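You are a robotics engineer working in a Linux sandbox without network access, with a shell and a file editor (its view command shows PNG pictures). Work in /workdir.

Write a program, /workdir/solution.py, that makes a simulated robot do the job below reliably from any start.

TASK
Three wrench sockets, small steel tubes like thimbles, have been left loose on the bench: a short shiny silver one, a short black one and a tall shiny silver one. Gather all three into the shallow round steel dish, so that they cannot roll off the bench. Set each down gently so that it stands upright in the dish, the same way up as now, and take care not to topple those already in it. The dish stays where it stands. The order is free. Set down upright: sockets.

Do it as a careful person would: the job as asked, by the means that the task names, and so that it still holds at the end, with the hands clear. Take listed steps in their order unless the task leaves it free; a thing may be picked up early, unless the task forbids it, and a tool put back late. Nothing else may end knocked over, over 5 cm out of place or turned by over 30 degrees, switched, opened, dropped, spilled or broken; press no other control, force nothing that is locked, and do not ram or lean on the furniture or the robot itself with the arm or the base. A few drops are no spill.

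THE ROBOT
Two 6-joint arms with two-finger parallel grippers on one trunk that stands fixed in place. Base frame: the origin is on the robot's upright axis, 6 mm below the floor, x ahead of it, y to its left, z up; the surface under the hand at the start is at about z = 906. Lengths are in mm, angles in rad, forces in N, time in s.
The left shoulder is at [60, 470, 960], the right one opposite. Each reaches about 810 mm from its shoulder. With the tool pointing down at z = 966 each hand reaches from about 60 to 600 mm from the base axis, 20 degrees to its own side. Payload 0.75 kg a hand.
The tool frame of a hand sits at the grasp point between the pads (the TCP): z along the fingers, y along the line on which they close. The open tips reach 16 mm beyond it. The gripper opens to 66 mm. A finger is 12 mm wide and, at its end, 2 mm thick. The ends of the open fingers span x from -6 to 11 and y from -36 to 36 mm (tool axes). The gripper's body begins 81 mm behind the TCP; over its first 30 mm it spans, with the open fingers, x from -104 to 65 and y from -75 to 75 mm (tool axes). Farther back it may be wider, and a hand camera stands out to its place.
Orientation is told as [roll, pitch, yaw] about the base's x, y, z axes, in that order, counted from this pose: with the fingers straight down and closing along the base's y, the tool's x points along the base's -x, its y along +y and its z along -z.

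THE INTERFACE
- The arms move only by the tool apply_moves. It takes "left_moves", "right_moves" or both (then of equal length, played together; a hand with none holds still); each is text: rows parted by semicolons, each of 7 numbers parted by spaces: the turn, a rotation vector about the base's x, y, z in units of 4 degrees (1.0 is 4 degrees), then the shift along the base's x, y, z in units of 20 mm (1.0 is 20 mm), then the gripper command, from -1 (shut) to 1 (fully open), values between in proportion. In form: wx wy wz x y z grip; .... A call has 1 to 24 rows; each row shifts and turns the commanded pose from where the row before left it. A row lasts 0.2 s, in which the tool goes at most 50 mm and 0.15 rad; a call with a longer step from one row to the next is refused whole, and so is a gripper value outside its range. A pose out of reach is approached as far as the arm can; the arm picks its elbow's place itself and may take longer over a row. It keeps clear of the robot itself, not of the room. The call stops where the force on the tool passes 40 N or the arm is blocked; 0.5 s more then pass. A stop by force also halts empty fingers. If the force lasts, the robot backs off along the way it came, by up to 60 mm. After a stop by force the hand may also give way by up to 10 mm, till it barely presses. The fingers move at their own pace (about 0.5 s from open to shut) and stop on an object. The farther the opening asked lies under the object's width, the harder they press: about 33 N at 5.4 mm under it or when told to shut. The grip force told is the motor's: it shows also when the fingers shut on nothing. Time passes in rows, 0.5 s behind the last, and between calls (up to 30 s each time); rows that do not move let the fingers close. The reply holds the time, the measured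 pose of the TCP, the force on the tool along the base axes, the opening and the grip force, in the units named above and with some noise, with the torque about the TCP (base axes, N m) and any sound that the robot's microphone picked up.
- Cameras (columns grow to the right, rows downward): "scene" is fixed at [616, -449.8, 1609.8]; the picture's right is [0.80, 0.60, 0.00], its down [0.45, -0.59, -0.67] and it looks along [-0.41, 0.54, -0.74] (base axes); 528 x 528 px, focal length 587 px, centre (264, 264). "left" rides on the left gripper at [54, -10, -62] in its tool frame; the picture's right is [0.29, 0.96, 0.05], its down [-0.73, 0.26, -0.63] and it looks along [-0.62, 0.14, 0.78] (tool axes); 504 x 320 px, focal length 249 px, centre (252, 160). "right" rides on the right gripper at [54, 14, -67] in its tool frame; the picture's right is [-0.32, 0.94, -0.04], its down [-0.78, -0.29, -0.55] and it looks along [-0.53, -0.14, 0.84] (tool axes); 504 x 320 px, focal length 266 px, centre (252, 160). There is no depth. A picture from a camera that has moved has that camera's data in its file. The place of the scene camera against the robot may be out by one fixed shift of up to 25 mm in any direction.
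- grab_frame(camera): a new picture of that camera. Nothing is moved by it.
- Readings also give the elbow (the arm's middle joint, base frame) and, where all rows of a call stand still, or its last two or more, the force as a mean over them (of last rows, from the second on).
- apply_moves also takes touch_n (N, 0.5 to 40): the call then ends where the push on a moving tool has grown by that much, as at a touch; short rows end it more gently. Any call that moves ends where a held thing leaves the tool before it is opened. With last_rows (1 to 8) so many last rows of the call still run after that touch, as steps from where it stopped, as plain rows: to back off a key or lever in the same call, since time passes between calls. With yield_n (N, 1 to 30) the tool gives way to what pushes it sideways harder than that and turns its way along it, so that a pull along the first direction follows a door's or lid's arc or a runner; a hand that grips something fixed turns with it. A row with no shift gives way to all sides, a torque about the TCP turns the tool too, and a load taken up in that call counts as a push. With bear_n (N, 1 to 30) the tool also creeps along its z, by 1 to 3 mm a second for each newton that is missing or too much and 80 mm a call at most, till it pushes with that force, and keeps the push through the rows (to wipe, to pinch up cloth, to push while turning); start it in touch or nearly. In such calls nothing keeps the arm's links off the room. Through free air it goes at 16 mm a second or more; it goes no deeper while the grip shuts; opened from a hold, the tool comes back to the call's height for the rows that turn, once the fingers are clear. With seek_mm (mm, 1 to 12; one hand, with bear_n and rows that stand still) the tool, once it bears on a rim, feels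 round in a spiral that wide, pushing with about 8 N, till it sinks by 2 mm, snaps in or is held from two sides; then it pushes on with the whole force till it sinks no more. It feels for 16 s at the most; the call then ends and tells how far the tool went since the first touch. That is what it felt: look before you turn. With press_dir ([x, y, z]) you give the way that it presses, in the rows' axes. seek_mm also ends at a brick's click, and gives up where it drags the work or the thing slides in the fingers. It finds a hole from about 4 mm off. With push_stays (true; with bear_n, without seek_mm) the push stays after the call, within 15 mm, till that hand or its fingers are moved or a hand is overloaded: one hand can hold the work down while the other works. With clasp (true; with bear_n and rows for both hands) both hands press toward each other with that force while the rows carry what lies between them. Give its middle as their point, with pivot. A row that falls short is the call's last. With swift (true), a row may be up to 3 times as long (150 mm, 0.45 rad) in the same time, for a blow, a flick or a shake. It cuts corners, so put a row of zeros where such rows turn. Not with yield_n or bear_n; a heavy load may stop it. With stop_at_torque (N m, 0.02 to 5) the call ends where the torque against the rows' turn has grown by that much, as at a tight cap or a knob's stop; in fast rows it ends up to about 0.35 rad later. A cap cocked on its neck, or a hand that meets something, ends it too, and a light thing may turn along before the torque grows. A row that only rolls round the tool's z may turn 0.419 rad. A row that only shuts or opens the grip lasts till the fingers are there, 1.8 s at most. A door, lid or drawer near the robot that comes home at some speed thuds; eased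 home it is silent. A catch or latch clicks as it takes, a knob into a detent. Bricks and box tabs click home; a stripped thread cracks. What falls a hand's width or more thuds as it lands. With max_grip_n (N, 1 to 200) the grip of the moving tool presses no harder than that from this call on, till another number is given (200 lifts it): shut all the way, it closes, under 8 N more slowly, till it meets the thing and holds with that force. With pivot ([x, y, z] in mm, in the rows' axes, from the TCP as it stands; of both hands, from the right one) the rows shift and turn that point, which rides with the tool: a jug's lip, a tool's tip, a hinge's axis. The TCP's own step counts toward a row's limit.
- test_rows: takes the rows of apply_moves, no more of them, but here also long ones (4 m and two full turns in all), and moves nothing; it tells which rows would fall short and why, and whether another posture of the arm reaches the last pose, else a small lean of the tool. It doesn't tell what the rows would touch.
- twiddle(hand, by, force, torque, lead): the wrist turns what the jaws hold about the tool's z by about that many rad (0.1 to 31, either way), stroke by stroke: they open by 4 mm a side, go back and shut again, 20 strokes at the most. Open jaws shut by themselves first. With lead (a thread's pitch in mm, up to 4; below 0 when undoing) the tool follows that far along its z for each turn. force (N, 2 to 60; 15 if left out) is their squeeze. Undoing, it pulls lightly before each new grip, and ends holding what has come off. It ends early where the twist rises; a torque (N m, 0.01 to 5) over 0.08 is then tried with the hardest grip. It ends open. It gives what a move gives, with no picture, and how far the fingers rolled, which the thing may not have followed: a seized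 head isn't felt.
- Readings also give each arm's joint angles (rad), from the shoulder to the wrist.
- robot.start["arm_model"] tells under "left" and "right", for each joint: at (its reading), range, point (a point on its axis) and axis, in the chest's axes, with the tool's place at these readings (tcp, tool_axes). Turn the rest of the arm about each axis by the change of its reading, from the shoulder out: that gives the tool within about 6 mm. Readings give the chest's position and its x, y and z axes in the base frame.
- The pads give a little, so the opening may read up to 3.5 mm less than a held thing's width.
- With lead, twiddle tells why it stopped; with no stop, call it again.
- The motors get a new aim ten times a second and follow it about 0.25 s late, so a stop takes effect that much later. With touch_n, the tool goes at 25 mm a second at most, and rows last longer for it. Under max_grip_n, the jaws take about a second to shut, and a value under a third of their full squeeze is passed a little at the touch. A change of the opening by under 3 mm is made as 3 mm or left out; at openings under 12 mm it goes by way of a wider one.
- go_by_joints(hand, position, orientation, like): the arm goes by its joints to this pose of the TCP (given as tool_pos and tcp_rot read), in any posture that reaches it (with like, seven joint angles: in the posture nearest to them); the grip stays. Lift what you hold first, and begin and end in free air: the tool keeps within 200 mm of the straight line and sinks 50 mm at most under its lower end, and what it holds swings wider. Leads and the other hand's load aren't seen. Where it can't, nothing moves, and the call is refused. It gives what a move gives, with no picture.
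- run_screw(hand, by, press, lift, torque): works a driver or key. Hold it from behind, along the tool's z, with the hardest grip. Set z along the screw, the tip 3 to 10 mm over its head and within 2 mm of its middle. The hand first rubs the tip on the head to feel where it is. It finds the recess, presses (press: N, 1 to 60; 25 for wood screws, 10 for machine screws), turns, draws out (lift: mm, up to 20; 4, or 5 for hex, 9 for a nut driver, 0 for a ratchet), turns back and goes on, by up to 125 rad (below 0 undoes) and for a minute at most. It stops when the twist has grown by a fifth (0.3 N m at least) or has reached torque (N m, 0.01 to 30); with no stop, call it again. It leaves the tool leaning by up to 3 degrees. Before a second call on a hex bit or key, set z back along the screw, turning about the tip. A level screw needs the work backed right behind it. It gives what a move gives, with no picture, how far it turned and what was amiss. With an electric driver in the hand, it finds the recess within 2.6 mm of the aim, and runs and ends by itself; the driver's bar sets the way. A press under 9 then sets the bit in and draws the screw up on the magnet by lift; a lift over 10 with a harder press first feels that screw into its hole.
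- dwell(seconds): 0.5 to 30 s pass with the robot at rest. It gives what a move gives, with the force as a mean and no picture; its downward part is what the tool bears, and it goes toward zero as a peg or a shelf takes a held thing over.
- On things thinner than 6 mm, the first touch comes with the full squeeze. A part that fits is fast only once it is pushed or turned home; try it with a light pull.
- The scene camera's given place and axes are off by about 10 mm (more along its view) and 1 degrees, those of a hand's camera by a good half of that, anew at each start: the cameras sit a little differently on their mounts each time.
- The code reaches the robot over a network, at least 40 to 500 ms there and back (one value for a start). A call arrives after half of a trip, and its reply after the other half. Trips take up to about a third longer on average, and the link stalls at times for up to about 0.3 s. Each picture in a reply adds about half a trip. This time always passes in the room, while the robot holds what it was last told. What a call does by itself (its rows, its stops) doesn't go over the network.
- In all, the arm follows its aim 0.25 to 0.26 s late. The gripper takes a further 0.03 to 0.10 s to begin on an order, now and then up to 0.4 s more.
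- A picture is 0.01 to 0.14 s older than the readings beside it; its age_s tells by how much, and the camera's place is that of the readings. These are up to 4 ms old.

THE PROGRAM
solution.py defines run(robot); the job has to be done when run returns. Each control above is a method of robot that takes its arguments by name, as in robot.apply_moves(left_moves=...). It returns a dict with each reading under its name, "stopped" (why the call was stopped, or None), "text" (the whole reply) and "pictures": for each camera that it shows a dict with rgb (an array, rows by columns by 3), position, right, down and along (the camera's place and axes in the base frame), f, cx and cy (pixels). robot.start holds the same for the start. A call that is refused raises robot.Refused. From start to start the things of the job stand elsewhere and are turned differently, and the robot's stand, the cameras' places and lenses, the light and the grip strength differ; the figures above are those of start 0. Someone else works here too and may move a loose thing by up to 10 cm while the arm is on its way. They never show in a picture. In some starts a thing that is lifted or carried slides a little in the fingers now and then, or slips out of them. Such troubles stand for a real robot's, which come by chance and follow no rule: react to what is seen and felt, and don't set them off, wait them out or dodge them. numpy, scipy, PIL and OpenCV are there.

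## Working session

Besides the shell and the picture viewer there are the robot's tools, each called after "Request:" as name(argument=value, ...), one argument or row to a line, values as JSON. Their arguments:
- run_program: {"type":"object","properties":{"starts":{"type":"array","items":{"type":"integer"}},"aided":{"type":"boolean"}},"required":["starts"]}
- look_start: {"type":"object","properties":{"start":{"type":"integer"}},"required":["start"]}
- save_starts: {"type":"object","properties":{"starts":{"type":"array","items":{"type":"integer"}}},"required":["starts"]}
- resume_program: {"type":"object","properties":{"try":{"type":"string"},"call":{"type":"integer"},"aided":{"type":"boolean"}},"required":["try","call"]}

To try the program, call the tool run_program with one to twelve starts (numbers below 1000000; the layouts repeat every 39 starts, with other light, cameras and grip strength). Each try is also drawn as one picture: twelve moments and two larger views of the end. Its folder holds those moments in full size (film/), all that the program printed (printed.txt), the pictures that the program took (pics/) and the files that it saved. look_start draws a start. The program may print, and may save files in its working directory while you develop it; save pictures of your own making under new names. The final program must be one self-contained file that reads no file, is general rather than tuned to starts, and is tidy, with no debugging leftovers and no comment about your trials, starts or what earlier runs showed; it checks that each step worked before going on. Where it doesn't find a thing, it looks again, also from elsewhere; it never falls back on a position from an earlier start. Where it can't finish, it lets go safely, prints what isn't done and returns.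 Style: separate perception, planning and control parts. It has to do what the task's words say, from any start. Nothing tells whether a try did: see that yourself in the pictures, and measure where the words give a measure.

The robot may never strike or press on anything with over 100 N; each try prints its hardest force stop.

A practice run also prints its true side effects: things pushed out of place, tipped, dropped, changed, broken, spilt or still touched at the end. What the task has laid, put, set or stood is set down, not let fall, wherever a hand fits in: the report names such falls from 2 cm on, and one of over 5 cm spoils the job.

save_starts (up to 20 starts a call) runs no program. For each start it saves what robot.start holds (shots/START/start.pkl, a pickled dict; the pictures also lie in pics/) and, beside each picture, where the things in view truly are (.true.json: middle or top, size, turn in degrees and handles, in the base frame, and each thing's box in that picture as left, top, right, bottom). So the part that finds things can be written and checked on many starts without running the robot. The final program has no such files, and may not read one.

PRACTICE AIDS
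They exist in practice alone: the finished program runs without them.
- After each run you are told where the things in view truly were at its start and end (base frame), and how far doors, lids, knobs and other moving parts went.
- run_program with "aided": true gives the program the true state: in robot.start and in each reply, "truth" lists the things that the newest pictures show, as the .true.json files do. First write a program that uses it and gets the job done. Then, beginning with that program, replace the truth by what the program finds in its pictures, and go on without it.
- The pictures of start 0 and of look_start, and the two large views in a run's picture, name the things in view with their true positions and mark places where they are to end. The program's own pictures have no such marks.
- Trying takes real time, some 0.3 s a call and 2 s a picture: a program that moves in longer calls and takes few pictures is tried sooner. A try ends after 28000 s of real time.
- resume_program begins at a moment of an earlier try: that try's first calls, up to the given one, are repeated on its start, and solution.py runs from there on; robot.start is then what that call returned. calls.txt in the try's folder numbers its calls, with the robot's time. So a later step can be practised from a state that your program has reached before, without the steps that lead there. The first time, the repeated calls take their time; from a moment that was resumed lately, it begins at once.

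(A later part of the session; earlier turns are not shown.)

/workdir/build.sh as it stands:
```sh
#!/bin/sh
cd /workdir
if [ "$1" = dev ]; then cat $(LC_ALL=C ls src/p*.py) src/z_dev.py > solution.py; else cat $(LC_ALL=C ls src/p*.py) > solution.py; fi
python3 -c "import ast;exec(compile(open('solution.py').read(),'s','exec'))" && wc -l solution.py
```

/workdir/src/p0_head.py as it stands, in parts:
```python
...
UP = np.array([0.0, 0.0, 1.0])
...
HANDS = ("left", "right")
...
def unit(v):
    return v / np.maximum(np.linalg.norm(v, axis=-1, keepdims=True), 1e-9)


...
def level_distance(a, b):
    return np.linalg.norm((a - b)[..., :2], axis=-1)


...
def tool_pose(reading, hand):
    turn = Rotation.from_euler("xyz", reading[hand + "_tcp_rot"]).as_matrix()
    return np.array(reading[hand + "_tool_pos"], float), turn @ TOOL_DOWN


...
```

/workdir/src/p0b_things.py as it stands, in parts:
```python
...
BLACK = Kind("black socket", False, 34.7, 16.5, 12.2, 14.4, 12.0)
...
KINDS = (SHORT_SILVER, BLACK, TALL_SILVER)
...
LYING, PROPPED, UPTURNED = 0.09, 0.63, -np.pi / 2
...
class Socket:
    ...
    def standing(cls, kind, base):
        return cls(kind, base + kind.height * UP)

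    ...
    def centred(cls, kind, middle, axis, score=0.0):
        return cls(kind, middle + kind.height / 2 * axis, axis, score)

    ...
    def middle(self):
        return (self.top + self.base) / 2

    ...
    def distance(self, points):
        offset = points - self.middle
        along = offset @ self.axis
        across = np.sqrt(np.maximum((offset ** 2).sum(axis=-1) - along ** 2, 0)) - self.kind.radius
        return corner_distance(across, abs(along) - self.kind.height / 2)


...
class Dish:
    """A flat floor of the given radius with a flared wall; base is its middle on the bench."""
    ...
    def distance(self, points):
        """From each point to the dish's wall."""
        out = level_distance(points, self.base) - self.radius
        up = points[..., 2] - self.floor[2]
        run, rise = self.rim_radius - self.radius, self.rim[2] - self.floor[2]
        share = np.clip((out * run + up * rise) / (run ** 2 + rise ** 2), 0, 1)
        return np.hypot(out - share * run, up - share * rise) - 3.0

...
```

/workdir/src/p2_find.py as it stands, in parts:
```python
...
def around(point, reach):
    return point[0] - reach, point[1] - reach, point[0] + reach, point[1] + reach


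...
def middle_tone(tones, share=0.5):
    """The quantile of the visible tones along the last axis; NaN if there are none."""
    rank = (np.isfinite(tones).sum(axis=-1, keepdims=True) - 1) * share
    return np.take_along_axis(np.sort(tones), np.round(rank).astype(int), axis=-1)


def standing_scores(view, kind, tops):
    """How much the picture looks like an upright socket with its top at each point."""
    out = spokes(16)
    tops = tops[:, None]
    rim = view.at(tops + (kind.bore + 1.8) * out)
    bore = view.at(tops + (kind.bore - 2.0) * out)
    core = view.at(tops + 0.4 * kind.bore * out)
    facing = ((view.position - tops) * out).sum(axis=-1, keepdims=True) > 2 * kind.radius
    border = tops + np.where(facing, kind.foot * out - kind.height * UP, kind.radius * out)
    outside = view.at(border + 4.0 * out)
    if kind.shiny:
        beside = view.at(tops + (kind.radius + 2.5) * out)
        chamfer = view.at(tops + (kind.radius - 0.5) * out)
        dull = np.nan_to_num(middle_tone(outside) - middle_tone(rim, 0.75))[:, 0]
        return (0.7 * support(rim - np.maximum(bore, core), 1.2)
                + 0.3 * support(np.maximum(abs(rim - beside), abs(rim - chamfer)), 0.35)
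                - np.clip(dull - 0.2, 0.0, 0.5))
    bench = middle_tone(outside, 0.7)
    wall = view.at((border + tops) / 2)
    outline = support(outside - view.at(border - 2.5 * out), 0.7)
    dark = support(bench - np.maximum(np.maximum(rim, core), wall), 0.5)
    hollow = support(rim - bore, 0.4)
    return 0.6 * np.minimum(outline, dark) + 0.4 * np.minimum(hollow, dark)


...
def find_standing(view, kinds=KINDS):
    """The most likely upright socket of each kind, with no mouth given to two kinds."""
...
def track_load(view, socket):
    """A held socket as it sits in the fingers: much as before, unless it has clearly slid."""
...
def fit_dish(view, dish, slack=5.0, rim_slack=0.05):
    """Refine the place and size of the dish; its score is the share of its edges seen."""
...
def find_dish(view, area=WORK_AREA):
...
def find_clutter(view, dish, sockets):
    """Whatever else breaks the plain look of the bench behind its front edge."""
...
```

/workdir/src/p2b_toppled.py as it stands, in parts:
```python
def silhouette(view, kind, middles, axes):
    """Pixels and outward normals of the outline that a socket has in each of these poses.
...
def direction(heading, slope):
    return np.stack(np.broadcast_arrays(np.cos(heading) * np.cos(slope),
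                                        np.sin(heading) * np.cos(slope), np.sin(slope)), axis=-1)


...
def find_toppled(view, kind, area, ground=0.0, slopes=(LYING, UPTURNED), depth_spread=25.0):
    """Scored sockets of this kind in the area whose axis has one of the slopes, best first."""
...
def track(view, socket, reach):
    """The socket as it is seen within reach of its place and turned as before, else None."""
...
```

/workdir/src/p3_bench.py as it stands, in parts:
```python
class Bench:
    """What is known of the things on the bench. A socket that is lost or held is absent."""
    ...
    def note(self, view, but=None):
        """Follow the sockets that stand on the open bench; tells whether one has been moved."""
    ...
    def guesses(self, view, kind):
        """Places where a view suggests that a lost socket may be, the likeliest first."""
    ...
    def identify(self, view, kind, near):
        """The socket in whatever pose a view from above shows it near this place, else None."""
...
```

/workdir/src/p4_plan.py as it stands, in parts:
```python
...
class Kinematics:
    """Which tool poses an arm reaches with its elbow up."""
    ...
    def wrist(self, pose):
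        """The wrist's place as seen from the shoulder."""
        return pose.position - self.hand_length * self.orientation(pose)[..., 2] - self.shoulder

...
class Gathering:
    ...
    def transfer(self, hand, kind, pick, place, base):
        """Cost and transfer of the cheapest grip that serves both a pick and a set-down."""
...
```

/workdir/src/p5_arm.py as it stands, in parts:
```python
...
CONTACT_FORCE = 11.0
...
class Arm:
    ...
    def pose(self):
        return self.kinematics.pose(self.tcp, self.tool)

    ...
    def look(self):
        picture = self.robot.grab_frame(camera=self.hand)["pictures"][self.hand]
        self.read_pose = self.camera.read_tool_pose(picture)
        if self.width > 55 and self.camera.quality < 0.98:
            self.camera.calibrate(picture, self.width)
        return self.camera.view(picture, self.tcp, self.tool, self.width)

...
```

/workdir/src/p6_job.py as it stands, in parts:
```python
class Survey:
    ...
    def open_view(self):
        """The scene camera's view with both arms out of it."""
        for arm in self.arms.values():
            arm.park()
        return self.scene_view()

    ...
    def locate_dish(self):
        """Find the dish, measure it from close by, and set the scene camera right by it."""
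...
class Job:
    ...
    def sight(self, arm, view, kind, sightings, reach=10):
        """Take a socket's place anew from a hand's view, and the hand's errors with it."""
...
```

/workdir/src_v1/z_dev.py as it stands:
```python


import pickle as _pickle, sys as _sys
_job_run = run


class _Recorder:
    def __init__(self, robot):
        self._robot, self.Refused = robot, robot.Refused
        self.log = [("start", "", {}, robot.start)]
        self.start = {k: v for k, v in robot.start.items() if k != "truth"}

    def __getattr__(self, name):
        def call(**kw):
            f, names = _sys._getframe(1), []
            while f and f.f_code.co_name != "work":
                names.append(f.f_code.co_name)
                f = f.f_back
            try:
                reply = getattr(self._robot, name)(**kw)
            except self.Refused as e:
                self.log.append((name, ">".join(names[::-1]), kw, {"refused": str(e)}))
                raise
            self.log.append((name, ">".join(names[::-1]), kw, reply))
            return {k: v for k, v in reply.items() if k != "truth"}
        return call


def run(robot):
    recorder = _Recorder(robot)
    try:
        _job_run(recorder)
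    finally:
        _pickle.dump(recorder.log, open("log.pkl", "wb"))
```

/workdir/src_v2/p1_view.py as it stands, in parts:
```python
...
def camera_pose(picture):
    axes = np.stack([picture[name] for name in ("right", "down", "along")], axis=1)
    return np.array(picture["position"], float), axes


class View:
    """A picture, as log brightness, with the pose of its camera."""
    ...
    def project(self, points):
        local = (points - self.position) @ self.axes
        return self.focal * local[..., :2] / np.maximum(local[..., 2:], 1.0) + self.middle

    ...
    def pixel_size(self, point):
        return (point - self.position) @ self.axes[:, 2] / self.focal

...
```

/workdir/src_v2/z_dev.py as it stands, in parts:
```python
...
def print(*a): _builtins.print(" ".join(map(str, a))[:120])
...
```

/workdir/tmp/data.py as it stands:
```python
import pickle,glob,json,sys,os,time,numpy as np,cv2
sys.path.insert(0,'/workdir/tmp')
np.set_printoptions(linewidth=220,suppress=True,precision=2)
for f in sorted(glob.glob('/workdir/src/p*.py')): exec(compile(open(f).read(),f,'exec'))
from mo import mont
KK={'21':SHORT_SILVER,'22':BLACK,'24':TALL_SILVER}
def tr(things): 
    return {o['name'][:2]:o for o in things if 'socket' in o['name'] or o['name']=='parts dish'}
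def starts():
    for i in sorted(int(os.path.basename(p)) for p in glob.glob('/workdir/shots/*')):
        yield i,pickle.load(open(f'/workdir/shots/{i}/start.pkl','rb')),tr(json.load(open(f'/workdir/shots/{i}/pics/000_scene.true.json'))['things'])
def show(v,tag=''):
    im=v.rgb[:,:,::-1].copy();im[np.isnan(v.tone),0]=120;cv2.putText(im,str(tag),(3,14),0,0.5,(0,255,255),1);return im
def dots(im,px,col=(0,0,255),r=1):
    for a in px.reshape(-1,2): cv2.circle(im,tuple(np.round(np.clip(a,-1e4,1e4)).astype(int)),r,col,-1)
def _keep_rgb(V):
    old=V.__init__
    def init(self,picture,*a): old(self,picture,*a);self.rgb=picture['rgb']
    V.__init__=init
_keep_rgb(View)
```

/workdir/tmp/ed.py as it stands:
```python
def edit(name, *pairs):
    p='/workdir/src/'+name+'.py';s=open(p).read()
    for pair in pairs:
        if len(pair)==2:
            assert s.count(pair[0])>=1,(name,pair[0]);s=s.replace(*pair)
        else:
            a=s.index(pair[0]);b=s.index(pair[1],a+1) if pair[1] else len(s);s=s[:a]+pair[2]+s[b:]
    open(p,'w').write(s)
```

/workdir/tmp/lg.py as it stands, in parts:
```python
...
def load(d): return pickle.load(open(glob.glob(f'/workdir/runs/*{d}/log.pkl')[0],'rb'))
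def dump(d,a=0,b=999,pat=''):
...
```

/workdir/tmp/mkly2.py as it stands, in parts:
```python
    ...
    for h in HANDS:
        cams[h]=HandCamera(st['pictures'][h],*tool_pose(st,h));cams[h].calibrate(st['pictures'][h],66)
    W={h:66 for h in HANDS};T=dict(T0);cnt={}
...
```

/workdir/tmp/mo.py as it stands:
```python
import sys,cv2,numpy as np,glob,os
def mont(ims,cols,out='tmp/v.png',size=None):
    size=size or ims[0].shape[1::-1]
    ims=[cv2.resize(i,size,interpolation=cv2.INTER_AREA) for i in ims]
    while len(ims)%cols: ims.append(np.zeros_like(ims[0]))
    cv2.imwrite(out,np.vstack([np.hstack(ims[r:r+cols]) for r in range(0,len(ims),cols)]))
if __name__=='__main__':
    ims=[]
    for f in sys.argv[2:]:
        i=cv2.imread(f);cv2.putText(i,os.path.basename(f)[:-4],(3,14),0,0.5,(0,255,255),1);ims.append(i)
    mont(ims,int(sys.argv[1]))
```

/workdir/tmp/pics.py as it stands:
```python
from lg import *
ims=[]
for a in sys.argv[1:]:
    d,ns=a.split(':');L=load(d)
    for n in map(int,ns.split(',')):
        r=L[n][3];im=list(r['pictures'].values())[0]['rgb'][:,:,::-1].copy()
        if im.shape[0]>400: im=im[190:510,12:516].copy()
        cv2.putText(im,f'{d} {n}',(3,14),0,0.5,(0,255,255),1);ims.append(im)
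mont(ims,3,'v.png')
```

```bash
cd /workdir/tmp && cat > lylib.py <<'EOF'
from lg import *
import collections
def cases(ks=('21','24','22'),down=None):
    for o in pickle.load(open('ly2.pkl','rb')):
        if o['k'] in ks and (down is None or o['down']==down):
            v=View.__new__(View);v.__dict__=dict(o['v']);v.tone=v.tone.astype(np.float32);o['v']=v;yield o
def crop(v,b,tag,S=160):
    c=v.project(b.middle);h=(b.kind.height*.5+12)/v.pixel_size(b.middle);Z=S/2/h
    M=np.array([[Z,0,S/2-Z*c[0]],[0,Z,S/2-Z*c[1]]]);im=cv2.warpAffine(v.rgb[:,:,::-1].copy(),M,(S,S))
    dots(im,(silhouette(v,b.kind,b.middle[None],b.axis)[0]-c)*Z+S/2);dots(im,(v.project(b.top)-c)*Z+S/2,(0,255,0),3)
    cv2.putText(im,tag,(2,10),0,0.38,(0,255,255),1);return im
EOF
cat > lab.py <<'EOF'
from lylib import *
G=collections.defaultdict(list)
for o in cases(tuple(sys.argv[1:]),True):
    if not 75<o['tilt']<100: continue
    F=find_toppled(o['v'],KK[o['k']],around(o['ctr'],40),o['g'],[LYING])
    if F: G[o['key']].append((o,F[0]))
lab={};ims=[]
for key,l in G.items():
    best=max(l,key=lambda a:sum(b[1].score*(a[1].axis@b[1].axis>0.9) for b in l)+a[1].score*.1)
    lab[key]=best[1].axis;ims.append(crop(best[0]['v'],best[1],best[0]['tag'],140))
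    print(best[0]['tag'],' '.join(f"{b.score:.2f}{'' if b.axis@best[1].axis>0.9 else '!'}" for _,b in l))
pickle.dump(lab,open(f'lab{sys.argv[1]}.pkl','wb'));mont(ims,10,f'v{sys.argv[1]}.png')
EOF
(python3 lab.py 21 > l21.txt &  python3 lab.py 24 > l24.txt; wait); cat l21.txt l24.txt
```

```text
10_0 36l 21 0.85 0.78 0.78
10_0 77l 21 0.68 0.68 0.68
10_0 113l 21 0.71 0.60 0.66
10_1 36l 21 0.68 0.73 0.67 0.61
10_1 74r 21 0.62 0.60 0.62 0.68
10_1 100l 21 0.60 0.71
10_1 156l 21 0.62 0.67 0.69
11_1 45l 21 0.66! 0.70 0.74 0.69 0.78
11_1 91l 21 0.66 0.69 0.73 0.69
12_10 42l 21 0.57 0.82 0.83 0.85
12_14 60l 21 0.82 0.88 0.88 0.86 0.90
12_14 93l 21 0.77 0.74 0.80 0.76 0.71 0.80 0.75
12_14 161l 21 0.71 0.76 0.78 0.71
12_16 41l 21 0.73 0.89 0.89 0.87
13_39 97r 21 0.85 0.77 0.70 0.82 0.82
13_39 157r 21 0.78 0.74 0.82 0.72
13_39 190r 21 0.74 0.68 0.78 0.70
14_54 231r 21 0.57 0.55 0.60
14_54 281r 21 0.57 0.56 0.58 0.50 0.51! 0.59 0.50
14_54 354r 21 0.63 0.58 0.67 0.67
14_54 384r 21 0.66 0.62 0.68 0.65
11_9 139l 24 0.83 0.82 0.81 0.79
12_11 193r 24 0.66 0.71 0.77 0.86 0.86
12_11 239r 24 0.81 0.84 0.83 0.84
12_12 155r 24 0.62 0.72 0.69 0.66 0.72 0.73 0.67
12_12 191l 24 0.69 0.70 0.80 0.76
12_12 226l 24 0.84 0.80 0.82 0.81
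13_11 91l 24 0.70 0.73 0.76 0.72
13_15 150l 24 0.63 0.76 0.74 0.75
13_15 201l 24 0.89 0.89 0.90 0.90
13_15 272l 24 0.85 0.82 0.87 0.86
13_15 316l 24 0.77 0.72 0.74 0.79
13_15 358l 24 0.79 0.80 0.85 0.84
13_15 429l 24 0.83 0.87 0.87 0.83
13_15 489l 24 0.82 0.78 0.86 0.77
13_15 519l 24 0.82 0.81 0.82 0.77
13_15 589l 24 0.80 0.81 0.84 0.80
13_19 171l 24 0.62 0.61 0.75 0.58 0.67 0.76 0.63 0.65 0.78 0.70
13_19 222l 24 0.65 0.69 0.78 0.66 0.73 0.75 0.62 0.77
13_19 269l 24 0.71 0.69 0.76 0.71 0.77 0.63 0.72 0.74 0.76 0.68
13_19 430l 24 0.65 0.53 0.58 0.60
13_19 484l 24 0.54 0.57 0.58 0.70 0.64
13_19 594r 24 0.60 0.60 0.56 0.58 0.60 0.54! 0.76
13_19 639r 24 0.54 0.79 0.56 0.57 0.57 0.70
13_44 162l 24 0.67 0.63 0.63 0.65
13_44 207r 24 0.64 0.60 0.63 0.68
13_44 253r 24 0.73 0.66 0.76 0.71
14_15 158l 24 0.79 0.74 0.78 0.73
14_44 136l 24 0.55 0.55 0.60 0.61
14_52 90l 24 0.72 0.76 0.80 0.80
14_54 504l 24 0.70 0.64 0.73 0.63
14_54 544l 24 0.77 0.69 0.75 0.73
14_54 622r 24 0.77 0.59 0.70 0.73
14_54 699l 24 0.71 0.56 0.59 0.53 0.59
```

View /workdir/tmp/v21.png

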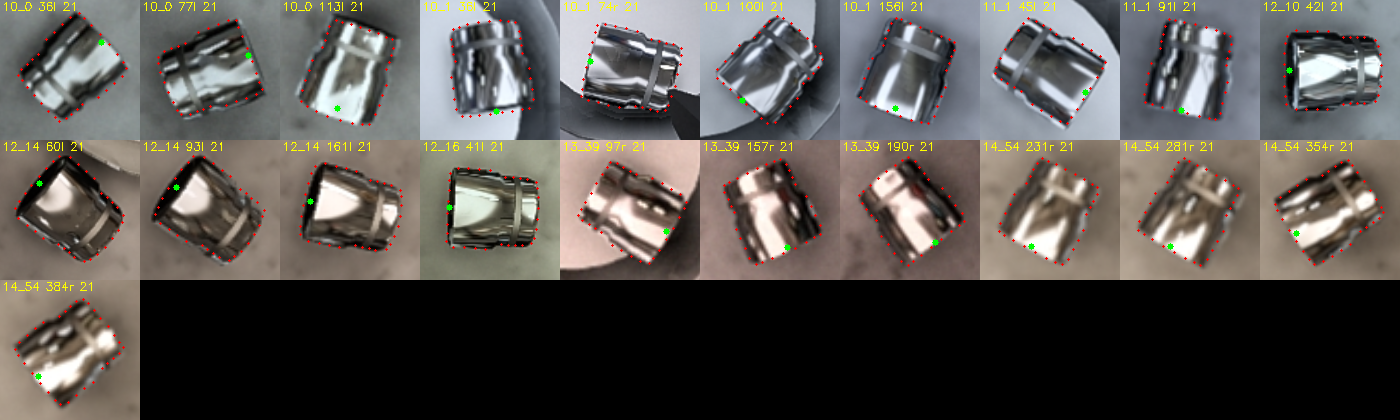

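```bash
cd /workdir && rm -rf src_v3 && cp -r src src_v3 && cd tmp && cat > d14.py <<'EOF'
from lylib import *
ims=[]
for o in cases(('21',)):
    if o['tilt']<150: continue
    F=find_toppled(o['v'],KK[o['k']],around(o['ctr'],45),o['g'])
    print(o['tag'],[(round(s.score,2),round(np.degrees(s.slope)),round(s.middle[2]-o['ctr'][2])) for s in F[:1]],[round(s.score,2) for s in F if s.lying][:1])
EOF
python3 d14.py
python3 - <<'EOF'
from ed import edit
edit('p2b_toppled',("""        shade = np.maximum(middle_tone(body, 0.08), middle_tone(far) - 0.9)
""","""        shade = np.clip(middle_tone(body, 0.08), middle_tone(far) - 0.9, middle_tone(far) - 0.3)
"""))
EOF
echo; python3 d14.py
```

```text
14_54 44l 21 [(np.float64(0.69), -90, 7)] [np.float64(0.54)]
14_54 48l 21 [(np.float64(0.65), -90, -14)] []
14_54 50l 21 [(np.float64(0.68), -90, -11)] []
14_54 54r 21 [(np.float64(0.62), -90, 20)] []
14_54 59r 21 [(np.float64(0.51), -90, 19)] []
14_54 63l 21 [(np.float64(0.64), -90, -23)] []
14_54 65l 21 [(np.float64(0.6), -90, -3)] []
14_54 69r 21 [(np.float64(0.59), -90, 21)] []
14_54 74r 21 [(np.float64(0.56), -90, 19)] []
14_54 78l 21 [(np.float64(0.63), -90, -9)] []

14_54 44l 21 [(np.float64(0.69), -90, 7)] [np.float64(0.54)]
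14_54 48l 21 [(np.float64(0.65), -90, -15)] []
14_54 50l 21 [(np.float64(0.68), -90, -11)] []
14_54 54r 21 [(np.float64(0.94), -90, -3)] []
14_54 59r 21 [(np.float64(0.94), -90, -3)] []
14_54 63l 21 [(np.float64(0.64), -90, -23)] []
14_54 65l 21 [(np.float64(0.6), -90, -3)] []
14_54 69r 21 [(np.float64(0.93), -90, -3)] []
14_54 74r 21 [(np.float64(0.92), -90, 4)] []
14_54 78l 21 [(np.float64(0.63), -90, -9)] []
```

```bash
cd /workdir/tmp && cat ../runs/014_start19/printed.txt ../runs/014_start47/printed.txt; python3 lg.py 014_start19 0 999 | grep -v "call [lr]" | cut -c1-160 | sed -n 18,40p; python3 lg.py 014_start47 0 999 | grep -v "call [lr]" | grep "24:" | cut -c1-200
```

```text
Looking again: the tall silver socket is not where it was.
SABOTAGE short True
Looking again: the short silver socket has left the fingers.
SABOTAGE black False
Looking again: the black socket has left the fingers.
58 pick>approach>look>look left 
60 pick>approach>look>look left 
62 pick>approach>look>look left 24:[430. 172.  30.] t1
65 review_dish>look_down>look left 
66 update>scene_view scene 
68 pick>approach>look>look left 
70 pick>approach>look>look left 
72 pick>approach>look>look left 
75 pick>approach>look>look left 
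79 pick>approach>look>look left 
81 pick>check_load>look left 
84 lift>check_load>look left 
85 _sabotage>carry>scene_view scene 
88 set_down>check_load>look left 24:[554.  75.  72.] t1
90 set_down>check_load>look left 
107 set_down>review_dish>look_down>look left 
108 update>scene_view scene 
110 pick>approach>look>look left 
112 pick>approach>look>look left 
114 pick>approach>look>look left 
117 pick>approach>look>look left 
121 pick>approach>look>look left 
123 pick>check_load>look left 
0  None 21:[483. 193.  11.] t0 pa:[549.  79.  11.] t0 22:[436. -86.  11.] t0 24:[353.  31.  26.] t0
156 lift>check_load>look left 24:[353.  30.  57.] t4
159 set_down>check_load>look left 24:[573.  99.  79.] t8
```

```bash
cd /workdir/tmp && python3 lg.py 014_start19 0 0| cut -c1-200; python3 lg.py 014_start19 55 70 | cut -c1-200; python3 pics.py 014_start19:58,60,62 014_start47:156,159,161 2>&1 | tail -1;  python3 lg.py 014_start47 148 185 | cut -c1-200
```

```text
0  None 21:[442. 250.  15.] t0 pa:[532.  51.  13.] t0 22:[448. -90.  15.] t0 24:[381. 214.  30.] t0
55 pick>approach>hover>park>move>call l t80 n24 d [-6.3  0.5  2.3] p [293.4 448.2 206.7] F [11 -2  8] w 62.8  
56 pick>approach>hover>park>move>call l t83 n15 d [ 0.  -0.7 -1.7] p [293.2 448.3 205. ] F [ 5 -3  1] w 62.8  
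57 pick>approach>hover>move>call l t86 n10 d [  91.6 -222.7  -66.3] p [380.  228.4 138. ] F [-8  9 -4] w 62.8  
58 pick>approach>look>look left 
59 pick>approach>move>call l t87 n1 d [  0.1  -4.8 -24. ] p [382.4 222.7 118.7] F [2 0 6] w 62.8  
60 pick>approach>look>look left 
61 pick>approach>move>call l t89 n2 d [  0.4   1.9 -27.9] p [382.  223.9  91.6] F [ 0 -1  6] w 62.8  
62 pick>approach>look>look left 24:[430. 172.  30.] t1
63 free_hands>rise>move>call l t90 n1 d [-1.9  2.  39.7] p [380.1 225.8 113.7] F [ 2 -1 -8] w 62.8  
64 review_dish>look_down>hover>move>call l t94 n15 d [ 130.4 -148.1   24.7] p [511.9  78.1 147.2] F [-19  19 -10] w 65.8  
65 review_dish>look_down>look left 
66 update>scene_view scene 
67 pick>approach>hover>move>call l t98 n12 d [-85.6 108.8  23. ] p [427.4 181.7 161.6] F [ 11 -13   5] w 62.8  
68 pick>approach>look>look left 
69 pick>approach>move>call l t100 n2 d [ 12.9  -7.5 -69.1] p [438.  175.2 109.3] F [ 0 -2  6] w 62.8  
70 pick>approach>look>look left 
IndexError: list index out of range
148 pick>approach>lower>shift>move>call l t197 n1 d [ -0.7   0.2 -14. ] p [353.3  38.4  65.6] F [ 2 -4  7] w 62.1  
149 pick>approach>lower>shift>move>call l t198 n1 d [ -0.5  -0.8 -14. ] p [353.9  37.8  52.3] F [ 2 -3  7] w 62.1  
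150 pick>approach>lower>shift>move>call l t199 n1 d [-1.1 -0.2 -9.8] p [351.6  37.6  40.8] F [0 1 4] w 62.1  
151 pick>approach>look>look left 
152 pick>set_opening>call l t201 n2 d [0. 0. 0.] p [351.4  37.4  39.9] F [ 1 -2  6] w 33.1  
153 pick>check_load>look left 
154 lift>rise>move>call l t202 n2 d [-0.5  0.9 52.8] p [350.4  40.   63.1] F [  1   2 -13] w 33.0  
155 lift>rise>move>call l t203 n1 d [ 0.7 -2.5  8.2] p [350.7  37.3  70.3] F [  0   0 -14] w 33.0  
156 lift>check_load>look left 24:[353.  30.  57.] t4
157 _sabotage>carry>rise>move>call l t204 n2 d [-0.5  0.9 27.5] p [351.1  35.8  96.9] F [  0   1 -13] w 33.0  
158 _sabotage>carry>move>call l t208 n15 d [222.4  69.3 -23.9] p [568.4 104.8  93.1] F [-25  18 -10] w 33.0  
159 set_down>check_load>look left 24:[573.  99.  79.] t8
160 set_down>lower>shift>move>call l t209 n1 d [ 4.8  3.  -0. ] p [572.8 107.3  93.4] F [-25  18 -10] w 33.0  
161 set_down>lower>shift>move>call l t210 n1 d [  0.9   0.6 -10.1] p [575.1 106.9  89.3] F [ 5 -4  5] w 33.0  
162 set_down>lower>shift>move>call l t210 n1 d [-2.5  2.  16.6] p [575.5 106.9  84.6] F [ 12 -10  -1] w 33.0  
163 set_down>lower>shift>move>call l t211 n1 d [-1.9  1.2  1.1] p [574.1 107.9  74.7] F [ 27 -20   2] w 33.0  
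164 set_down>check_load>look left 
165 set_down>lower>shift>move>call l t212 n1 d [  0.8  -0.7 -28.5] p [573.  109.   61.6] F [ 16 -12   2] w 33.0  
166 set_down>lower>shift>move>call l t213 n1 d [  1.2  -1.3 -13.6] p [573.7 109.5  59.8] F [-16  12  -5] w 33.0  
167 set_down>lower>shift>move>call l t214 n1 d [ 0.4 -1.6 -0.4] p [573.9 109.5  56.8] F [-23  17  -8] w 33.0  
168 set_down>lower>shift>move>call l t215 n1 d [ 0.2 -1.7 -0. ] p [574.6 108.8  56.8] F [-23  18  -7] w 33.0  
169 set_down>touch_down>shift>move>call l t216 n1 d [-0.   0.  -2.5] p [575.  109.1  55.2] F [-22  18  -7] w 33.0  
170 set_down>touch_down>shift>move>call l t216 n1 d [-0.   0.  -2.5] p [575.7 108.4  55.8] F [-1  0  2] w 33.0  
171 set_down>touch_down>shift>move>call l t217 n1 d [-0.   0.  -2.5] p [576.3 107.4  56.2] F [ 6 -4  5] w 33.0  
172 set_down>let_go>ease>shift>move>call l t218 n1 d [-0.   0.   7.5] p [575.  107.9  54.3] F [-10   9  -6] w 33.0  
173 set_down>let_go>set_opening>call l t219 n2 d [0. 0. 0.] p [574.8 107.9  55.1] F [-16  13  -5] w 46.9  
174 set_down>let_go>rise>move>call l t220 n3 d [-1.6  1.2 65.7] p [577.  107.7 101.1] F [ -2   1 -10] w 46.9  
175 set_down>let_go>rise>move>call l t221 n1 d [ 0.7 -0.6  2. ] p [575.6 107.2 116.6] F [-13   8  -9] w 46.9  
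176 set_down>review_dish>look_down>hover>move>call l t223 n3 d [-50.9   4.8  51.4] p [528.1 106.9 159.7] F [-1  2 -9] w 65.9  
177 set_down>review_dish>look_down>look left 
178 _run_module_as_main>_run_code><module>>run>run>finish>park>move>call l t227 n20 d [-235.5  337.5   32.7] p [294.5 447.  221.9] F [11 -2  7] w 65.9  
```

```bash
cd /workdir/tmp && cat > td2.py <<'EOF'
from lg import *
rows=[]
for d in sorted(os.listdir('../runs')):
    if d[:3] not in sys.argv[1:] or not os.path.exists(f'../runs/{d}/log.pkl'):continue
    L=load(d);seq=[];pz=None;K={h:Kinematics(L[0][3],h) for h in HANDS}
    for n,(name,stk,kw,r) in enumerate(L):
        if name!='apply_moves' or 'refused' in r:continue
        h=[k for k in kw if 'moves' in k][0][:-6];z=r[h+'_tool_pos'][2];F=r[h+'_ft_force']
        if 'pick>set_opening' in stk: pz=z
        if 'touch_down' in stk: seq.append((z,F[2],np.hypot(*F[:2])));last=r
        elif seq:
            tcp,tool=tool_pose(last,h);p=K[h].pose(tcp-903*UP,tool);ext=np.linalg.norm(K[h].wrist(p))/(K[h].upper+K[h].fore)
            rows.append((seq[-1][1],f"{d} {n} ext{ext:.3f} lean{np.degrees(p.lean):.0f} dz{seq[-1][0]-pz:.1f} n{len(seq)} "+' '.join(f'{a-seq[-1][0]:.1f}/{b:.0f}/{c:.0f}' for a,b,c in seq[-5:])));seq=[]
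rows.sort();print(len(rows),np.percentile([r[0] for r in rows],[0,5,10,25,50,75,95,100]))
for r in rows[:32]:print(r[1])
EOF
python3 td2.py 012 013 014
```

```text
141 [-5.2  8.2  9.  10.1 12.3 14.  18.3 25. ]
014_start58 261 ext0.942 lean30 dz3.8 n5 6.0/1/15 0.1/5/23 -0.2/9/24 -0.2/4/12 0.0/-5/23
014_start54 663 ext0.937 lean-33 dz41.9 n6 3.5/-3/22 1.0/1/32 0.0/1/27 -0.1/-0/16 0.0/2/12
013_start18 407 ext0.936 lean27 dz4.2 n8 6.2/2/23 0.7/-6/7 0.3/1/9 0.0/0/9 0.0/4/2
014_start47 172 ext0.912 lean32 dz16.3 n3 -1.0/-7/28 -0.4/2/1 0.0/5/7
012_start15 231 ext0.886 lean27 dz0.2 n7 4.1/4/10 1.5/1/1 1.2/3/0 0.0/3/0 0.0/6/7
014_start44 43 ext0.931 lean30 dz13.7 n4 1.9/-4/27 1.0/2/5 1.4/6/8 0.0/7/7
012_start10 203 ext0.885 lean42 dz2.4 n7 3.4/5/6 1.1/5/5 0.0/8/11 0.0/8/7 0.0/8/4
013_start15 474 ext0.741 lean35 dz9.6 n4 1.5/5/4 1.4/5/4 1.0/8/7 0.0/8/6
013_start19 110 ext0.921 lean38 dz4.0 n7 5.4/4/3 1.7/5/3 0.2/5/2 0.1/8/8 0.0/8/6
014_start19 45 ext0.910 lean42 dz4.6 n7 4.5/5/3 1.5/5/3 0.2/5/3 0.2/6/2 0.0/9/7
013_start18 324 ext0.913 lean-44 dz10.8 n7 3.7/2/4 2.0/2/2 0.0/3/8 0.1/8/3 0.0/9/1
013_start41 80 ext0.704 lean41 dz3.4 n8 4.6/5/3 1.6/5/3 0.6/7/4 0.5/8/2 0.0/9/2
013_start43 196 ext0.923 lean34 dz3.2 n9 2.4/5/5 0.4/7/7 0.4/8/3 0.0/9/6 0.0/9/6
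014_start52 159 ext0.898 lean29 dz2.4 n9 3.2/4/3 1.5/5/5 1.0/9/15 0.0/11/21 0.0/9/11
014_start52 197 ext0.840 lean29 dz-1.4 n9 2.2/4/3 0.0/2/8 0.0/5/3 0.1/8/3 0.0/9/3
014_start57 46 ext0.915 lean40 dz3.4 n9 3.8/6/6 0.5/6/8 0.6/6/6 0.2/8/9 0.0/9/7
012_start16 78 ext0.836 lean-43 dz12.6 n7 2.6/4/3 0.8/6/2 0.1/6/1 0.1/9/4 0.0/9/1
013_start43 153 ext0.920 lean-39 dz5.6 n9 5.2/4/5 0.7/4/6 0.4/7/8 0.3/8/6 0.0/9/10
012_start13 184 ext0.895 lean-42 dz11.4 n8 2.4/3/0 1.3/6/4 1.5/6/3 0.1/8/6 0.0/9/5
014_start15 259 ext0.874 lean36 dz3.8 n8 3.3/4/6 1.3/4/6 0.3/7/8 0.3/7/7 0.0/9/10
014_start44 164 ext0.654 lean-47 dz43.1 n7 3.4/5/4 1.4/4/3 0.3/6/5 0.2/8/3 0.0/9/3
012_start14 280 ext0.849 lean31 dz2.9 n7 4.7/4/4 1.9/4/4 0.4/6/6 0.0/10/11 0.0/10/5
014_start53 199 ext0.806 lean22 dz2.4 n9 3.8/6/3 1.3/5/4 0.2/8/6 0.0/10/5 0.0/10/1
014_start58 178 ext0.922 lean-46 dz16.8 n11 3.0/4/2 0.3/5/2 0.0/7/7 0.0/9/9 0.0/10/8
012_start11 148 ext0.820 lean43 dz6.3 n8 2.9/6/4 1.4/5/3 0.3/6/4 0.3/6/1 0.0/10/4
013_start11 168 ext0.821 lean29 dz0.2 n8 2.7/6/4 0.6/6/5 0.3/8/5 0.3/8/4 0.0/10/4
013_start11 253 ext0.905 lean27 dz6.8 n5 3.4/-0/31 1.1/-0/27 0.7/2/22 0.1/6/24 0.0/10/22
013_start17 238 ext0.812 lean28 dz5.2 n8 2.8/3/3 0.3/4/1 0.0/6/4 0.1/9/7 0.0/10/3
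013_start18 51 ext0.922 lean40 dz4.0 n9 3.8/6/7 0.9/5/6 0.4/6/6 0.5/10/11 0.0/10/12
013_start44 334 ext0.893 lean40 dz4.8 n8 3.8/3/5 1.6/5/5 0.7/6/6 0.5/7/6 0.0/10/13
013_start44 368 ext0.766 lean30 dz-0.1 n8 3.7/6/3 1.8/6/3 0.3/6/5 0.1/8/5 0.0/10/3
014_start58 224 ext0.917 lean37 dz2.8 n8 2.8/4/3 1.0/5/3 0.6/8/6 0.1/10/11 0.0/10/9
```

```bash
cd /workdir/tmp && cat > td3.py <<'EOF'
from lg import *
def joint_t(K,r,h):
    tcp,tool=tool_pose(r,h);tcp=tcp-903*UP;F=np.array(r[h+'_ft_force']);T=np.array(r[h+'_torque'])
    p=K.pose(tcp,tool);w=K.wrist(p);hinge=unit(np.cross(w,UP));el=np.array(r[h+'_elbow'])-903*UP
    return [hinge@(np.cross(tcp-q,F)/1000+T) for q in (K.shoulder,el,K.shoulder+w)],level_distance(tcp,K.shoulder),hinge@T
if __name__=='__main__':
  for a in sys.argv[1:]:
    d,a,b=a.split(':');L=load(d);K={h:Kinematics(L[0][3],h) for h in HANDS};print(d)
    for n in range(int(a),int(b)+1):
        name,stk,kw,r=L[n]
        if name!='apply_moves':continue
        h=[k for k in kw if 'moves' in k][0][:-6];t,R,T=joint_t(K[h],r,h);rows=np.array([x.split() for x in kw[h+'_moves'].split(';')],float)
        print(n,[s for s in stk.split('>') if s in('carry','lower','touch_down','ease','set_opening','rise')],f"cmd{rows[:,5].sum()*20:.1f} z{r[h+'_tool_pos'][2]-903:.1f} Fz{r[h+'_ft_force'][2]:.1f} T{T:.2f} tau",np.round(t,2),'q',np.array(r[h+'_joint angles'])[[1,3,5]]*1000)
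EOF
python3 td3.py 014_start47:158:173 014_start44:33:44 014_start44:154:165 014_start58:252:262
```

```text
014_start47
158 ['carry'] cmd-23.9 z93.1 Fz-10.3 T0.32 tau [-5.   -9.22 -6.01] q [ 620.  962. 1018.]
160 ['lower'] cmd-0.0 z93.4 Fz-9.6 T0.23 tau [-4.69 -8.84 -5.91] q [ 627.  949. 1019.]
161 ['lower'] cmd-10.1 z89.3 Fz4.8 T-0.43 tau [2.4  2.58 1.1 ] q [ 632.  958. 1000.]
162 ['lower'] cmd16.6 z84.6 Fz-0.9 T-0.16 tau [-1.17  2.38  2.48] q [632. 974. 983.]
163 ['lower'] cmd1.1 z74.7 Fz1.5 T-0.36 tau [-0.01  6.61  5.5 ] q [ 632. 1004.  958.]
165 ['lower'] cmd-28.5 z61.6 Fz2.3 T-0.39 tau [0.96 4.51 3.19] q [ 632. 1045.  920.]
166 ['lower'] cmd-13.6 z59.8 Fz-5.1 T0.21 tau [-2.93 -5.97 -3.78] q [ 634. 1049.  913.]
167 ['lower'] cmd-0.4 z56.8 Fz-8.1 T0.24 tau [-4.85 -8.86 -5.45] q [ 639. 1049.  913.]
168 ['lower'] cmd-0.0 z56.8 Fz-6.7 T0.32 tau [-3.89 -8.3  -5.32] q [ 642. 1042.  915.]
169 ['touch_down'] cmd-2.5 z55.2 Fz-7.4 T0.06 tau [-4.64 -8.75 -5.54] q [ 646. 1040.  916.]
170 ['touch_down'] cmd-2.5 z55.8 Fz1.8 T-0.43 tau [ 0.7   0.13 -0.38] q [ 648. 1040.  909.]
171 ['touch_down'] cmd-2.5 z56.2 Fz4.9 T-0.47 tau [2.63 3.   1.28] q [ 646. 1040.  904.]
172 ['ease'] cmd7.5 z54.3 Fz-6.1 T0.36 tau [-3.51 -4.91 -2.6 ] q [ 646. 1045.  908.]
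173 ['set_opening'] cmd0.0 z55.1 Fz-5.1 T0.20 tau [-3.05 -6.03 -3.79] q [ 646. 1044.  909.]
014_start44
33 ['lower'] cmd-0.0 z62.4 Fz-7.9 T0.37 tau [-4.35 -8.37 -5.88] q [ 737.  845. 1176.]
34 ['lower'] cmd10.9 z63.4 Fz3.6 T-0.39 tau [1.71 4.65 3.51] q [ 738.  843. 1173.]
35 ['lower'] cmd9.9 z59.2 Fz2.6 T-0.40 tau [1.13 7.24 6.17] q [ 733.  864. 1161.]
37 ['lower'] cmd-26.0 z45.6 Fz2.9 T-0.39 tau [1.68 5.54 4.11] q [ 730.  915. 1115.]
38 ['lower'] cmd-21.4 z38.6 Fz-2.5 T0.31 tau [-1.58 -4.49 -3.2 ] q [ 731.  935. 1093.]
39 ['touch_down'] cmd-2.5 z35.1 Fz-4.4 T0.11 tau [-3.19 -6.99 -4.86] q [ 738.  935. 1096.]
40 ['touch_down'] cmd-2.5 z34.2 Fz1.8 T-0.43 tau [ 0.56 -0.85 -1.22] q [ 738.  935. 1091.]
41 ['touch_down'] cmd-2.5 z34.6 Fz6.2 T-0.40 tau [3.61 3.45 1.36] q [ 738.  937. 1082.]
42 ['touch_down'] cmd-2.5 z33.2 Fz7.3 T-0.41 tau [4.29 3.82 1.41] q [ 740.  941. 1075.]
43 ['ease'] cmd6.9 z32.4 Fz-0.6 T-0.19 tau [-0.86 -2.91 -2.34] q [ 740.  941. 1084.]
44 ['set_opening'] cmd0.0 z32.9 Fz1.6 T-0.43 tau [ 0.57  0.25 -0.24] q [ 740.  941. 1079.]
014_start44
154 ['carry'] cmd-5.5 z72.2 Fz-2.1 T0.24 tau [-0.86  3.25  1.98] q [ 161. 1878. 1007.]
155 ['lower'] cmd-20.4 z63.1 Fz3.5 T-0.28 tau [1.19 1.45 0.2 ] q [ 176. 1885. 1002.]
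156 ['lower'] cmd-6.1 z57.0 Fz4.6 T-0.25 tau [1.71 2.01 0.38] q [ 190. 1890.  990.]
157 ['touch_down'] cmd-2.5 z54.3 Fz4.5 T-0.27 tau [1.66 1.94 0.35] q [ 194. 1894.  984.]
158 ['touch_down'] cmd-2.5 z51.5 Fz5.9 T-0.29 tau [2.24 2.28 0.36] q [ 199. 1897.  977.]
159 ['touch_down'] cmd-2.5 z48.6 Fz4.6 T-0.25 tau [1.74 2.32 0.52] q [ 206. 1897.  976.]
160 ['touch_down'] cmd-2.5 z46.6 Fz3.9 T-0.26 tau [1.43 1.91 0.39] q [ 208. 1904.  970.]
161 ['touch_down'] cmd-2.5 z45.5 Fz6.2 T-0.22 tau [2.48 3.1  0.75] q [ 209. 1908.  965.]
162 ['touch_down'] cmd-2.5 z45.4 Fz7.9 T-0.27 tau [3.13 2.92 0.49] q [ 211. 1908.  963.]
163 ['touch_down'] cmd-2.5 z45.2 Fz9.4 T-0.28 tau [3.77 3.47 0.6 ] q [ 213. 1908.  962.]
164 ['ease'] cmd12.1 z45.2 Fz0.6 T0.25 tau [0.65 4.16 2.  ] q [ 213. 1908.  962.]
165 ['set_opening'] cmd0.0 z44.4 Fz-0.7 T0.08 tau [-0.05  3.76  1.85] q [ 213. 1909.  962.]
014_start58
252 ['lower'] cmd-0.0 z81.0 Fz-9.5 T0.38 tau [-4.93 -7.74 -5.48] q [ 756.  749. 1199.]
254 ['lower'] cmd-4.1 z72.3 Fz2.2 T-0.43 tau [0.77 2.46 1.94] q [ 754.  780. 1169.]
255 ['lower'] cmd-11.6 z56.7 Fz1.5 T-0.42 tau [0.53 2.93 2.42] q [ 752.  833. 1127.]
256 ['touch_down'] cmd-4.7 z52.0 Fz1.4 T-0.43 tau [0.53 2.94 2.37] q [ 750.  850. 1110.]
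257 ['touch_down'] cmd-5.2 z46.1 Fz5.1 T-0.43 tau [3.05 5.97 4.08] q [ 750.  873. 1089.]
258 ['touch_down'] cmd-5.9 z45.8 Fz9.0 T-0.35 tau [5.6  7.66 4.57] q [ 749.  880. 1080.]
259 ['touch_down'] cmd-3.9 z45.8 Fz4.3 T-0.40 tau [2.45 3.53 2.04] q [ 749.  880. 1075.]
260 ['touch_down'] cmd-2.5 z46.0 Fz-5.2 T0.26 tau [-3.29 -6.19 -4.25] q [ 749.  878. 1082.]
261 ['ease'] cmd6.9 z45.9 Fz-1.2 T-0.01 tau [-0.83 -1.55 -1.1 ] q [ 749.  878. 1082.]
262 ['set_opening'] cmd0.0 z46.1 Fz-0.8 T-0.05 tau [-0.62 -1.4  -1.07] q [ 749.  876. 1084.]
```

```bash
cd /workdir/tmp && python3 - <<'EOF'
from ed import edit
edit('p5_arm',
('''        """Let the load sink in small steps till it is borne, its middle within slack of rest."""
''','''        """Let the load sink in small steps till it is borne, its middle within slack of rest.

        Friction also halts the arm for some steps, so a short halt counts only with a push.
        """
'''),
('''            if len(heights) > 3 and heights[-4] - heights[-1] < 2.0:
''','''            steps = 3 if self.push > CONTACT_FORCE - 1.5 else 7
            if len(heights) > steps and heights[-1 - steps] - heights[-1] < 2.0:
'''),
('MOST_ROUNDS = 24','MOST_ROUNDS = 40'),
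('self.kinematics.blocked.append','self.kinematics.failed.append'))
edit('p4_plan',('self.blocked','self.failed'),
('"""The cost of trying a pose like one in which the hand was blocked."""','"""The cost of trying a pose like one that has failed before."""'))
edit('p6_job',
('''    def sight(self, arm, view, kind, sightings, reach=10):
        """Take a socket's place anew from a hand's view, and the hand's errors with it."""
        bench = self.bench
''','''    def sight(self, arm, view, transfer, sightings, reach):
        """Take a socket's place anew from a hand's view, and the hand's errors with it."""
        bench, kind = self.bench, transfer.socket.kind
'''),
('''        if seen is None:
            bench.note(view)
''','''        if seen is None:
            arm.kinematics.failed.append(transfer.pick)
            bench.note(view)
'''),
('self.sight(arm, arm.look(), kind, sightings','self.sight(arm, arm.look(), transfer, sightings'),
('self.sight(arm, view, kind, sightings, 26)','self.sight(arm, view, transfer, sightings, 26)'),
('''            self.locate_dish()
            view = self.open_view()
            for kind, socket in find_standing''','''            self.locate_dish()
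        if bench.clutter is None:
            view = self.open_view()
            for kind, socket in find_standing'''))
EOF
cat > deg.py <<'EOF'
from data import *
import warnings; warnings.simplefilter('error')
i,st,T=next(starts())
p=st['pictures']['scene'];pos,ax=camera_pose(p)
def views():
    for name,rgb in (('flat',np.full_like(p['rgb'],120)),('black',0*p['rgb']),('noise',np.random.randint(0,255,p['rgb'].shape).astype(np.uint8))):
        yield name,View({**p,'rgb':rgb},pos-903*UP,ax)
    v=View(p,pos-903*UP,ax);v.tone[:]=np.nan;yield 'hidden',v
    yield 'away',View(p,pos-903*UP,ax*[1,-1,-1])
c=np.array([450.,0,0]);dish=Dish(np.array([520.,60,0]),57.)
for name,v in views():
    b=Bench();b.dish=dish
    tests={'standing':lambda:find_standing(v),'dish':lambda:find_dish(v),'dish2':lambda:find_dish(v,around(c,80)),'fitdish':lambda:fit_dish(v,dish,16).score,
     'clutter':lambda:find_clutter(v,dish,[]).distance(np.zeros((2,3))),
     'guess':lambda:[b.guesses(v,k) for k in KINDS if name!='noise'],'ident':lambda:[b.identify(v,k,c) for k in KINDS],
     'track':lambda:[track(v,Socket.centred(k,c+16*UP,direction(0.,LYING)),10) for k in KINDS],'load':lambda:track_load(v,Socket.standing(BLACK,c)).top,'note':lambda:b.note(v)}
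    for t,f in tests.items():
        try: r=f();print(name,t,str(r)[:60].replace('\n',' '),end=' | ')
        except Exception as e:
            import traceback;print('\n!!',name,t,repr(e)[:100],traceback.extract_tb(e.__traceback__)[-1][1:3])
    print()
EOF
time python3 deg.py
```

```text
flat standing {} | flat dish None | flat dish2 None | flat fitdish 0.0 | flat clutter [80. 80.] | flat guess [[], [], []] | flat ident [None, None, None] | flat track [None, None, None] | flat load [450.    0.   34.7] | flat note False | 
black standing {} | black dish None | black dish2 None | black fitdish 0.0 | black clutter [80. 80.] | black guess [[], [], []] | black ident [None, None, None] | black track [None, None, None] | black load [450.    0.   34.7] | black note False | 
noise standing {} | noise dish Dish(base=array([339.42, 334.94,   0.  ]), radius=np.float64 | noise dish2 Dish(base=array([484.75,  65.57,   0.  ]), radius=np.float64 | noise fitdish 0.8263888888888888 | noise clutter [80. 80.] | noise guess [] | noise ident [None, None, None] | noise track [None, None, None] | noise load [450.    0.   34.7] | noise note False | 
hidden standing {} | hidden dish None | hidden dish2 None | hidden fitdish 0.39999999999999997 | hidden clutter [80. 80.] | hidden guess [[], [], []] | hidden ident [None, None, None] | hidden track [None, None, None] | hidden load [450.    0.   34.7] | hidden note False | 
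away standing {} | away dish None | away dish2 None | away fitdish 0.39999999999999997 | away clutter [80. 80.] | away guess [[], [], []] | away ident [None, None, None] | away track [None, None, None] | away load [450.    0.   34.7] | away note False | Exception ignored in: <_io.FileIO name='/workdir/shots/0/start.pkl' mode='rb' closefd=True>
Traceback (most recent call last):
  File "/workdir/tmp/data.py", line 11, in starts
    yield i,pickle.load(open(f'/workdir/shots/{i}/start.pkl','rb')),tr(json.load(open(f'/workdir/shots/{i}/pics/000_scene.true.json'))['things'])
ResourceWarning: unclosed file <_io.BufferedReader name='/workdir/shots/0/start.pkl'>
Exception ignored in: <_io.FileIO name='/workdir/shots/0/pics/000_scene.true.json' mode='rb' closefd=True>
Traceback (most recent call last):
  File "/workdir/tmp/data.py", line 11, in starts
    yield i,pickle.load(open(f'/workdir/shots/{i}/start.pkl','rb')),tr(json.load(open(f'/workdir/shots/{i}/pics/000_scene.true.json'))['things'])
ResourceWarning: unclosed file <_io.TextIOWrapper name='/workdir/shots/0/pics/000_scene.true.json' mode='r' encoding='UTF-8'>

real	0m6.059s
user	0m8.014s
sys	0m0.449s
```

```bash
cd /workdir && ./build.sh dev
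```

```text
1826 solution.py
```

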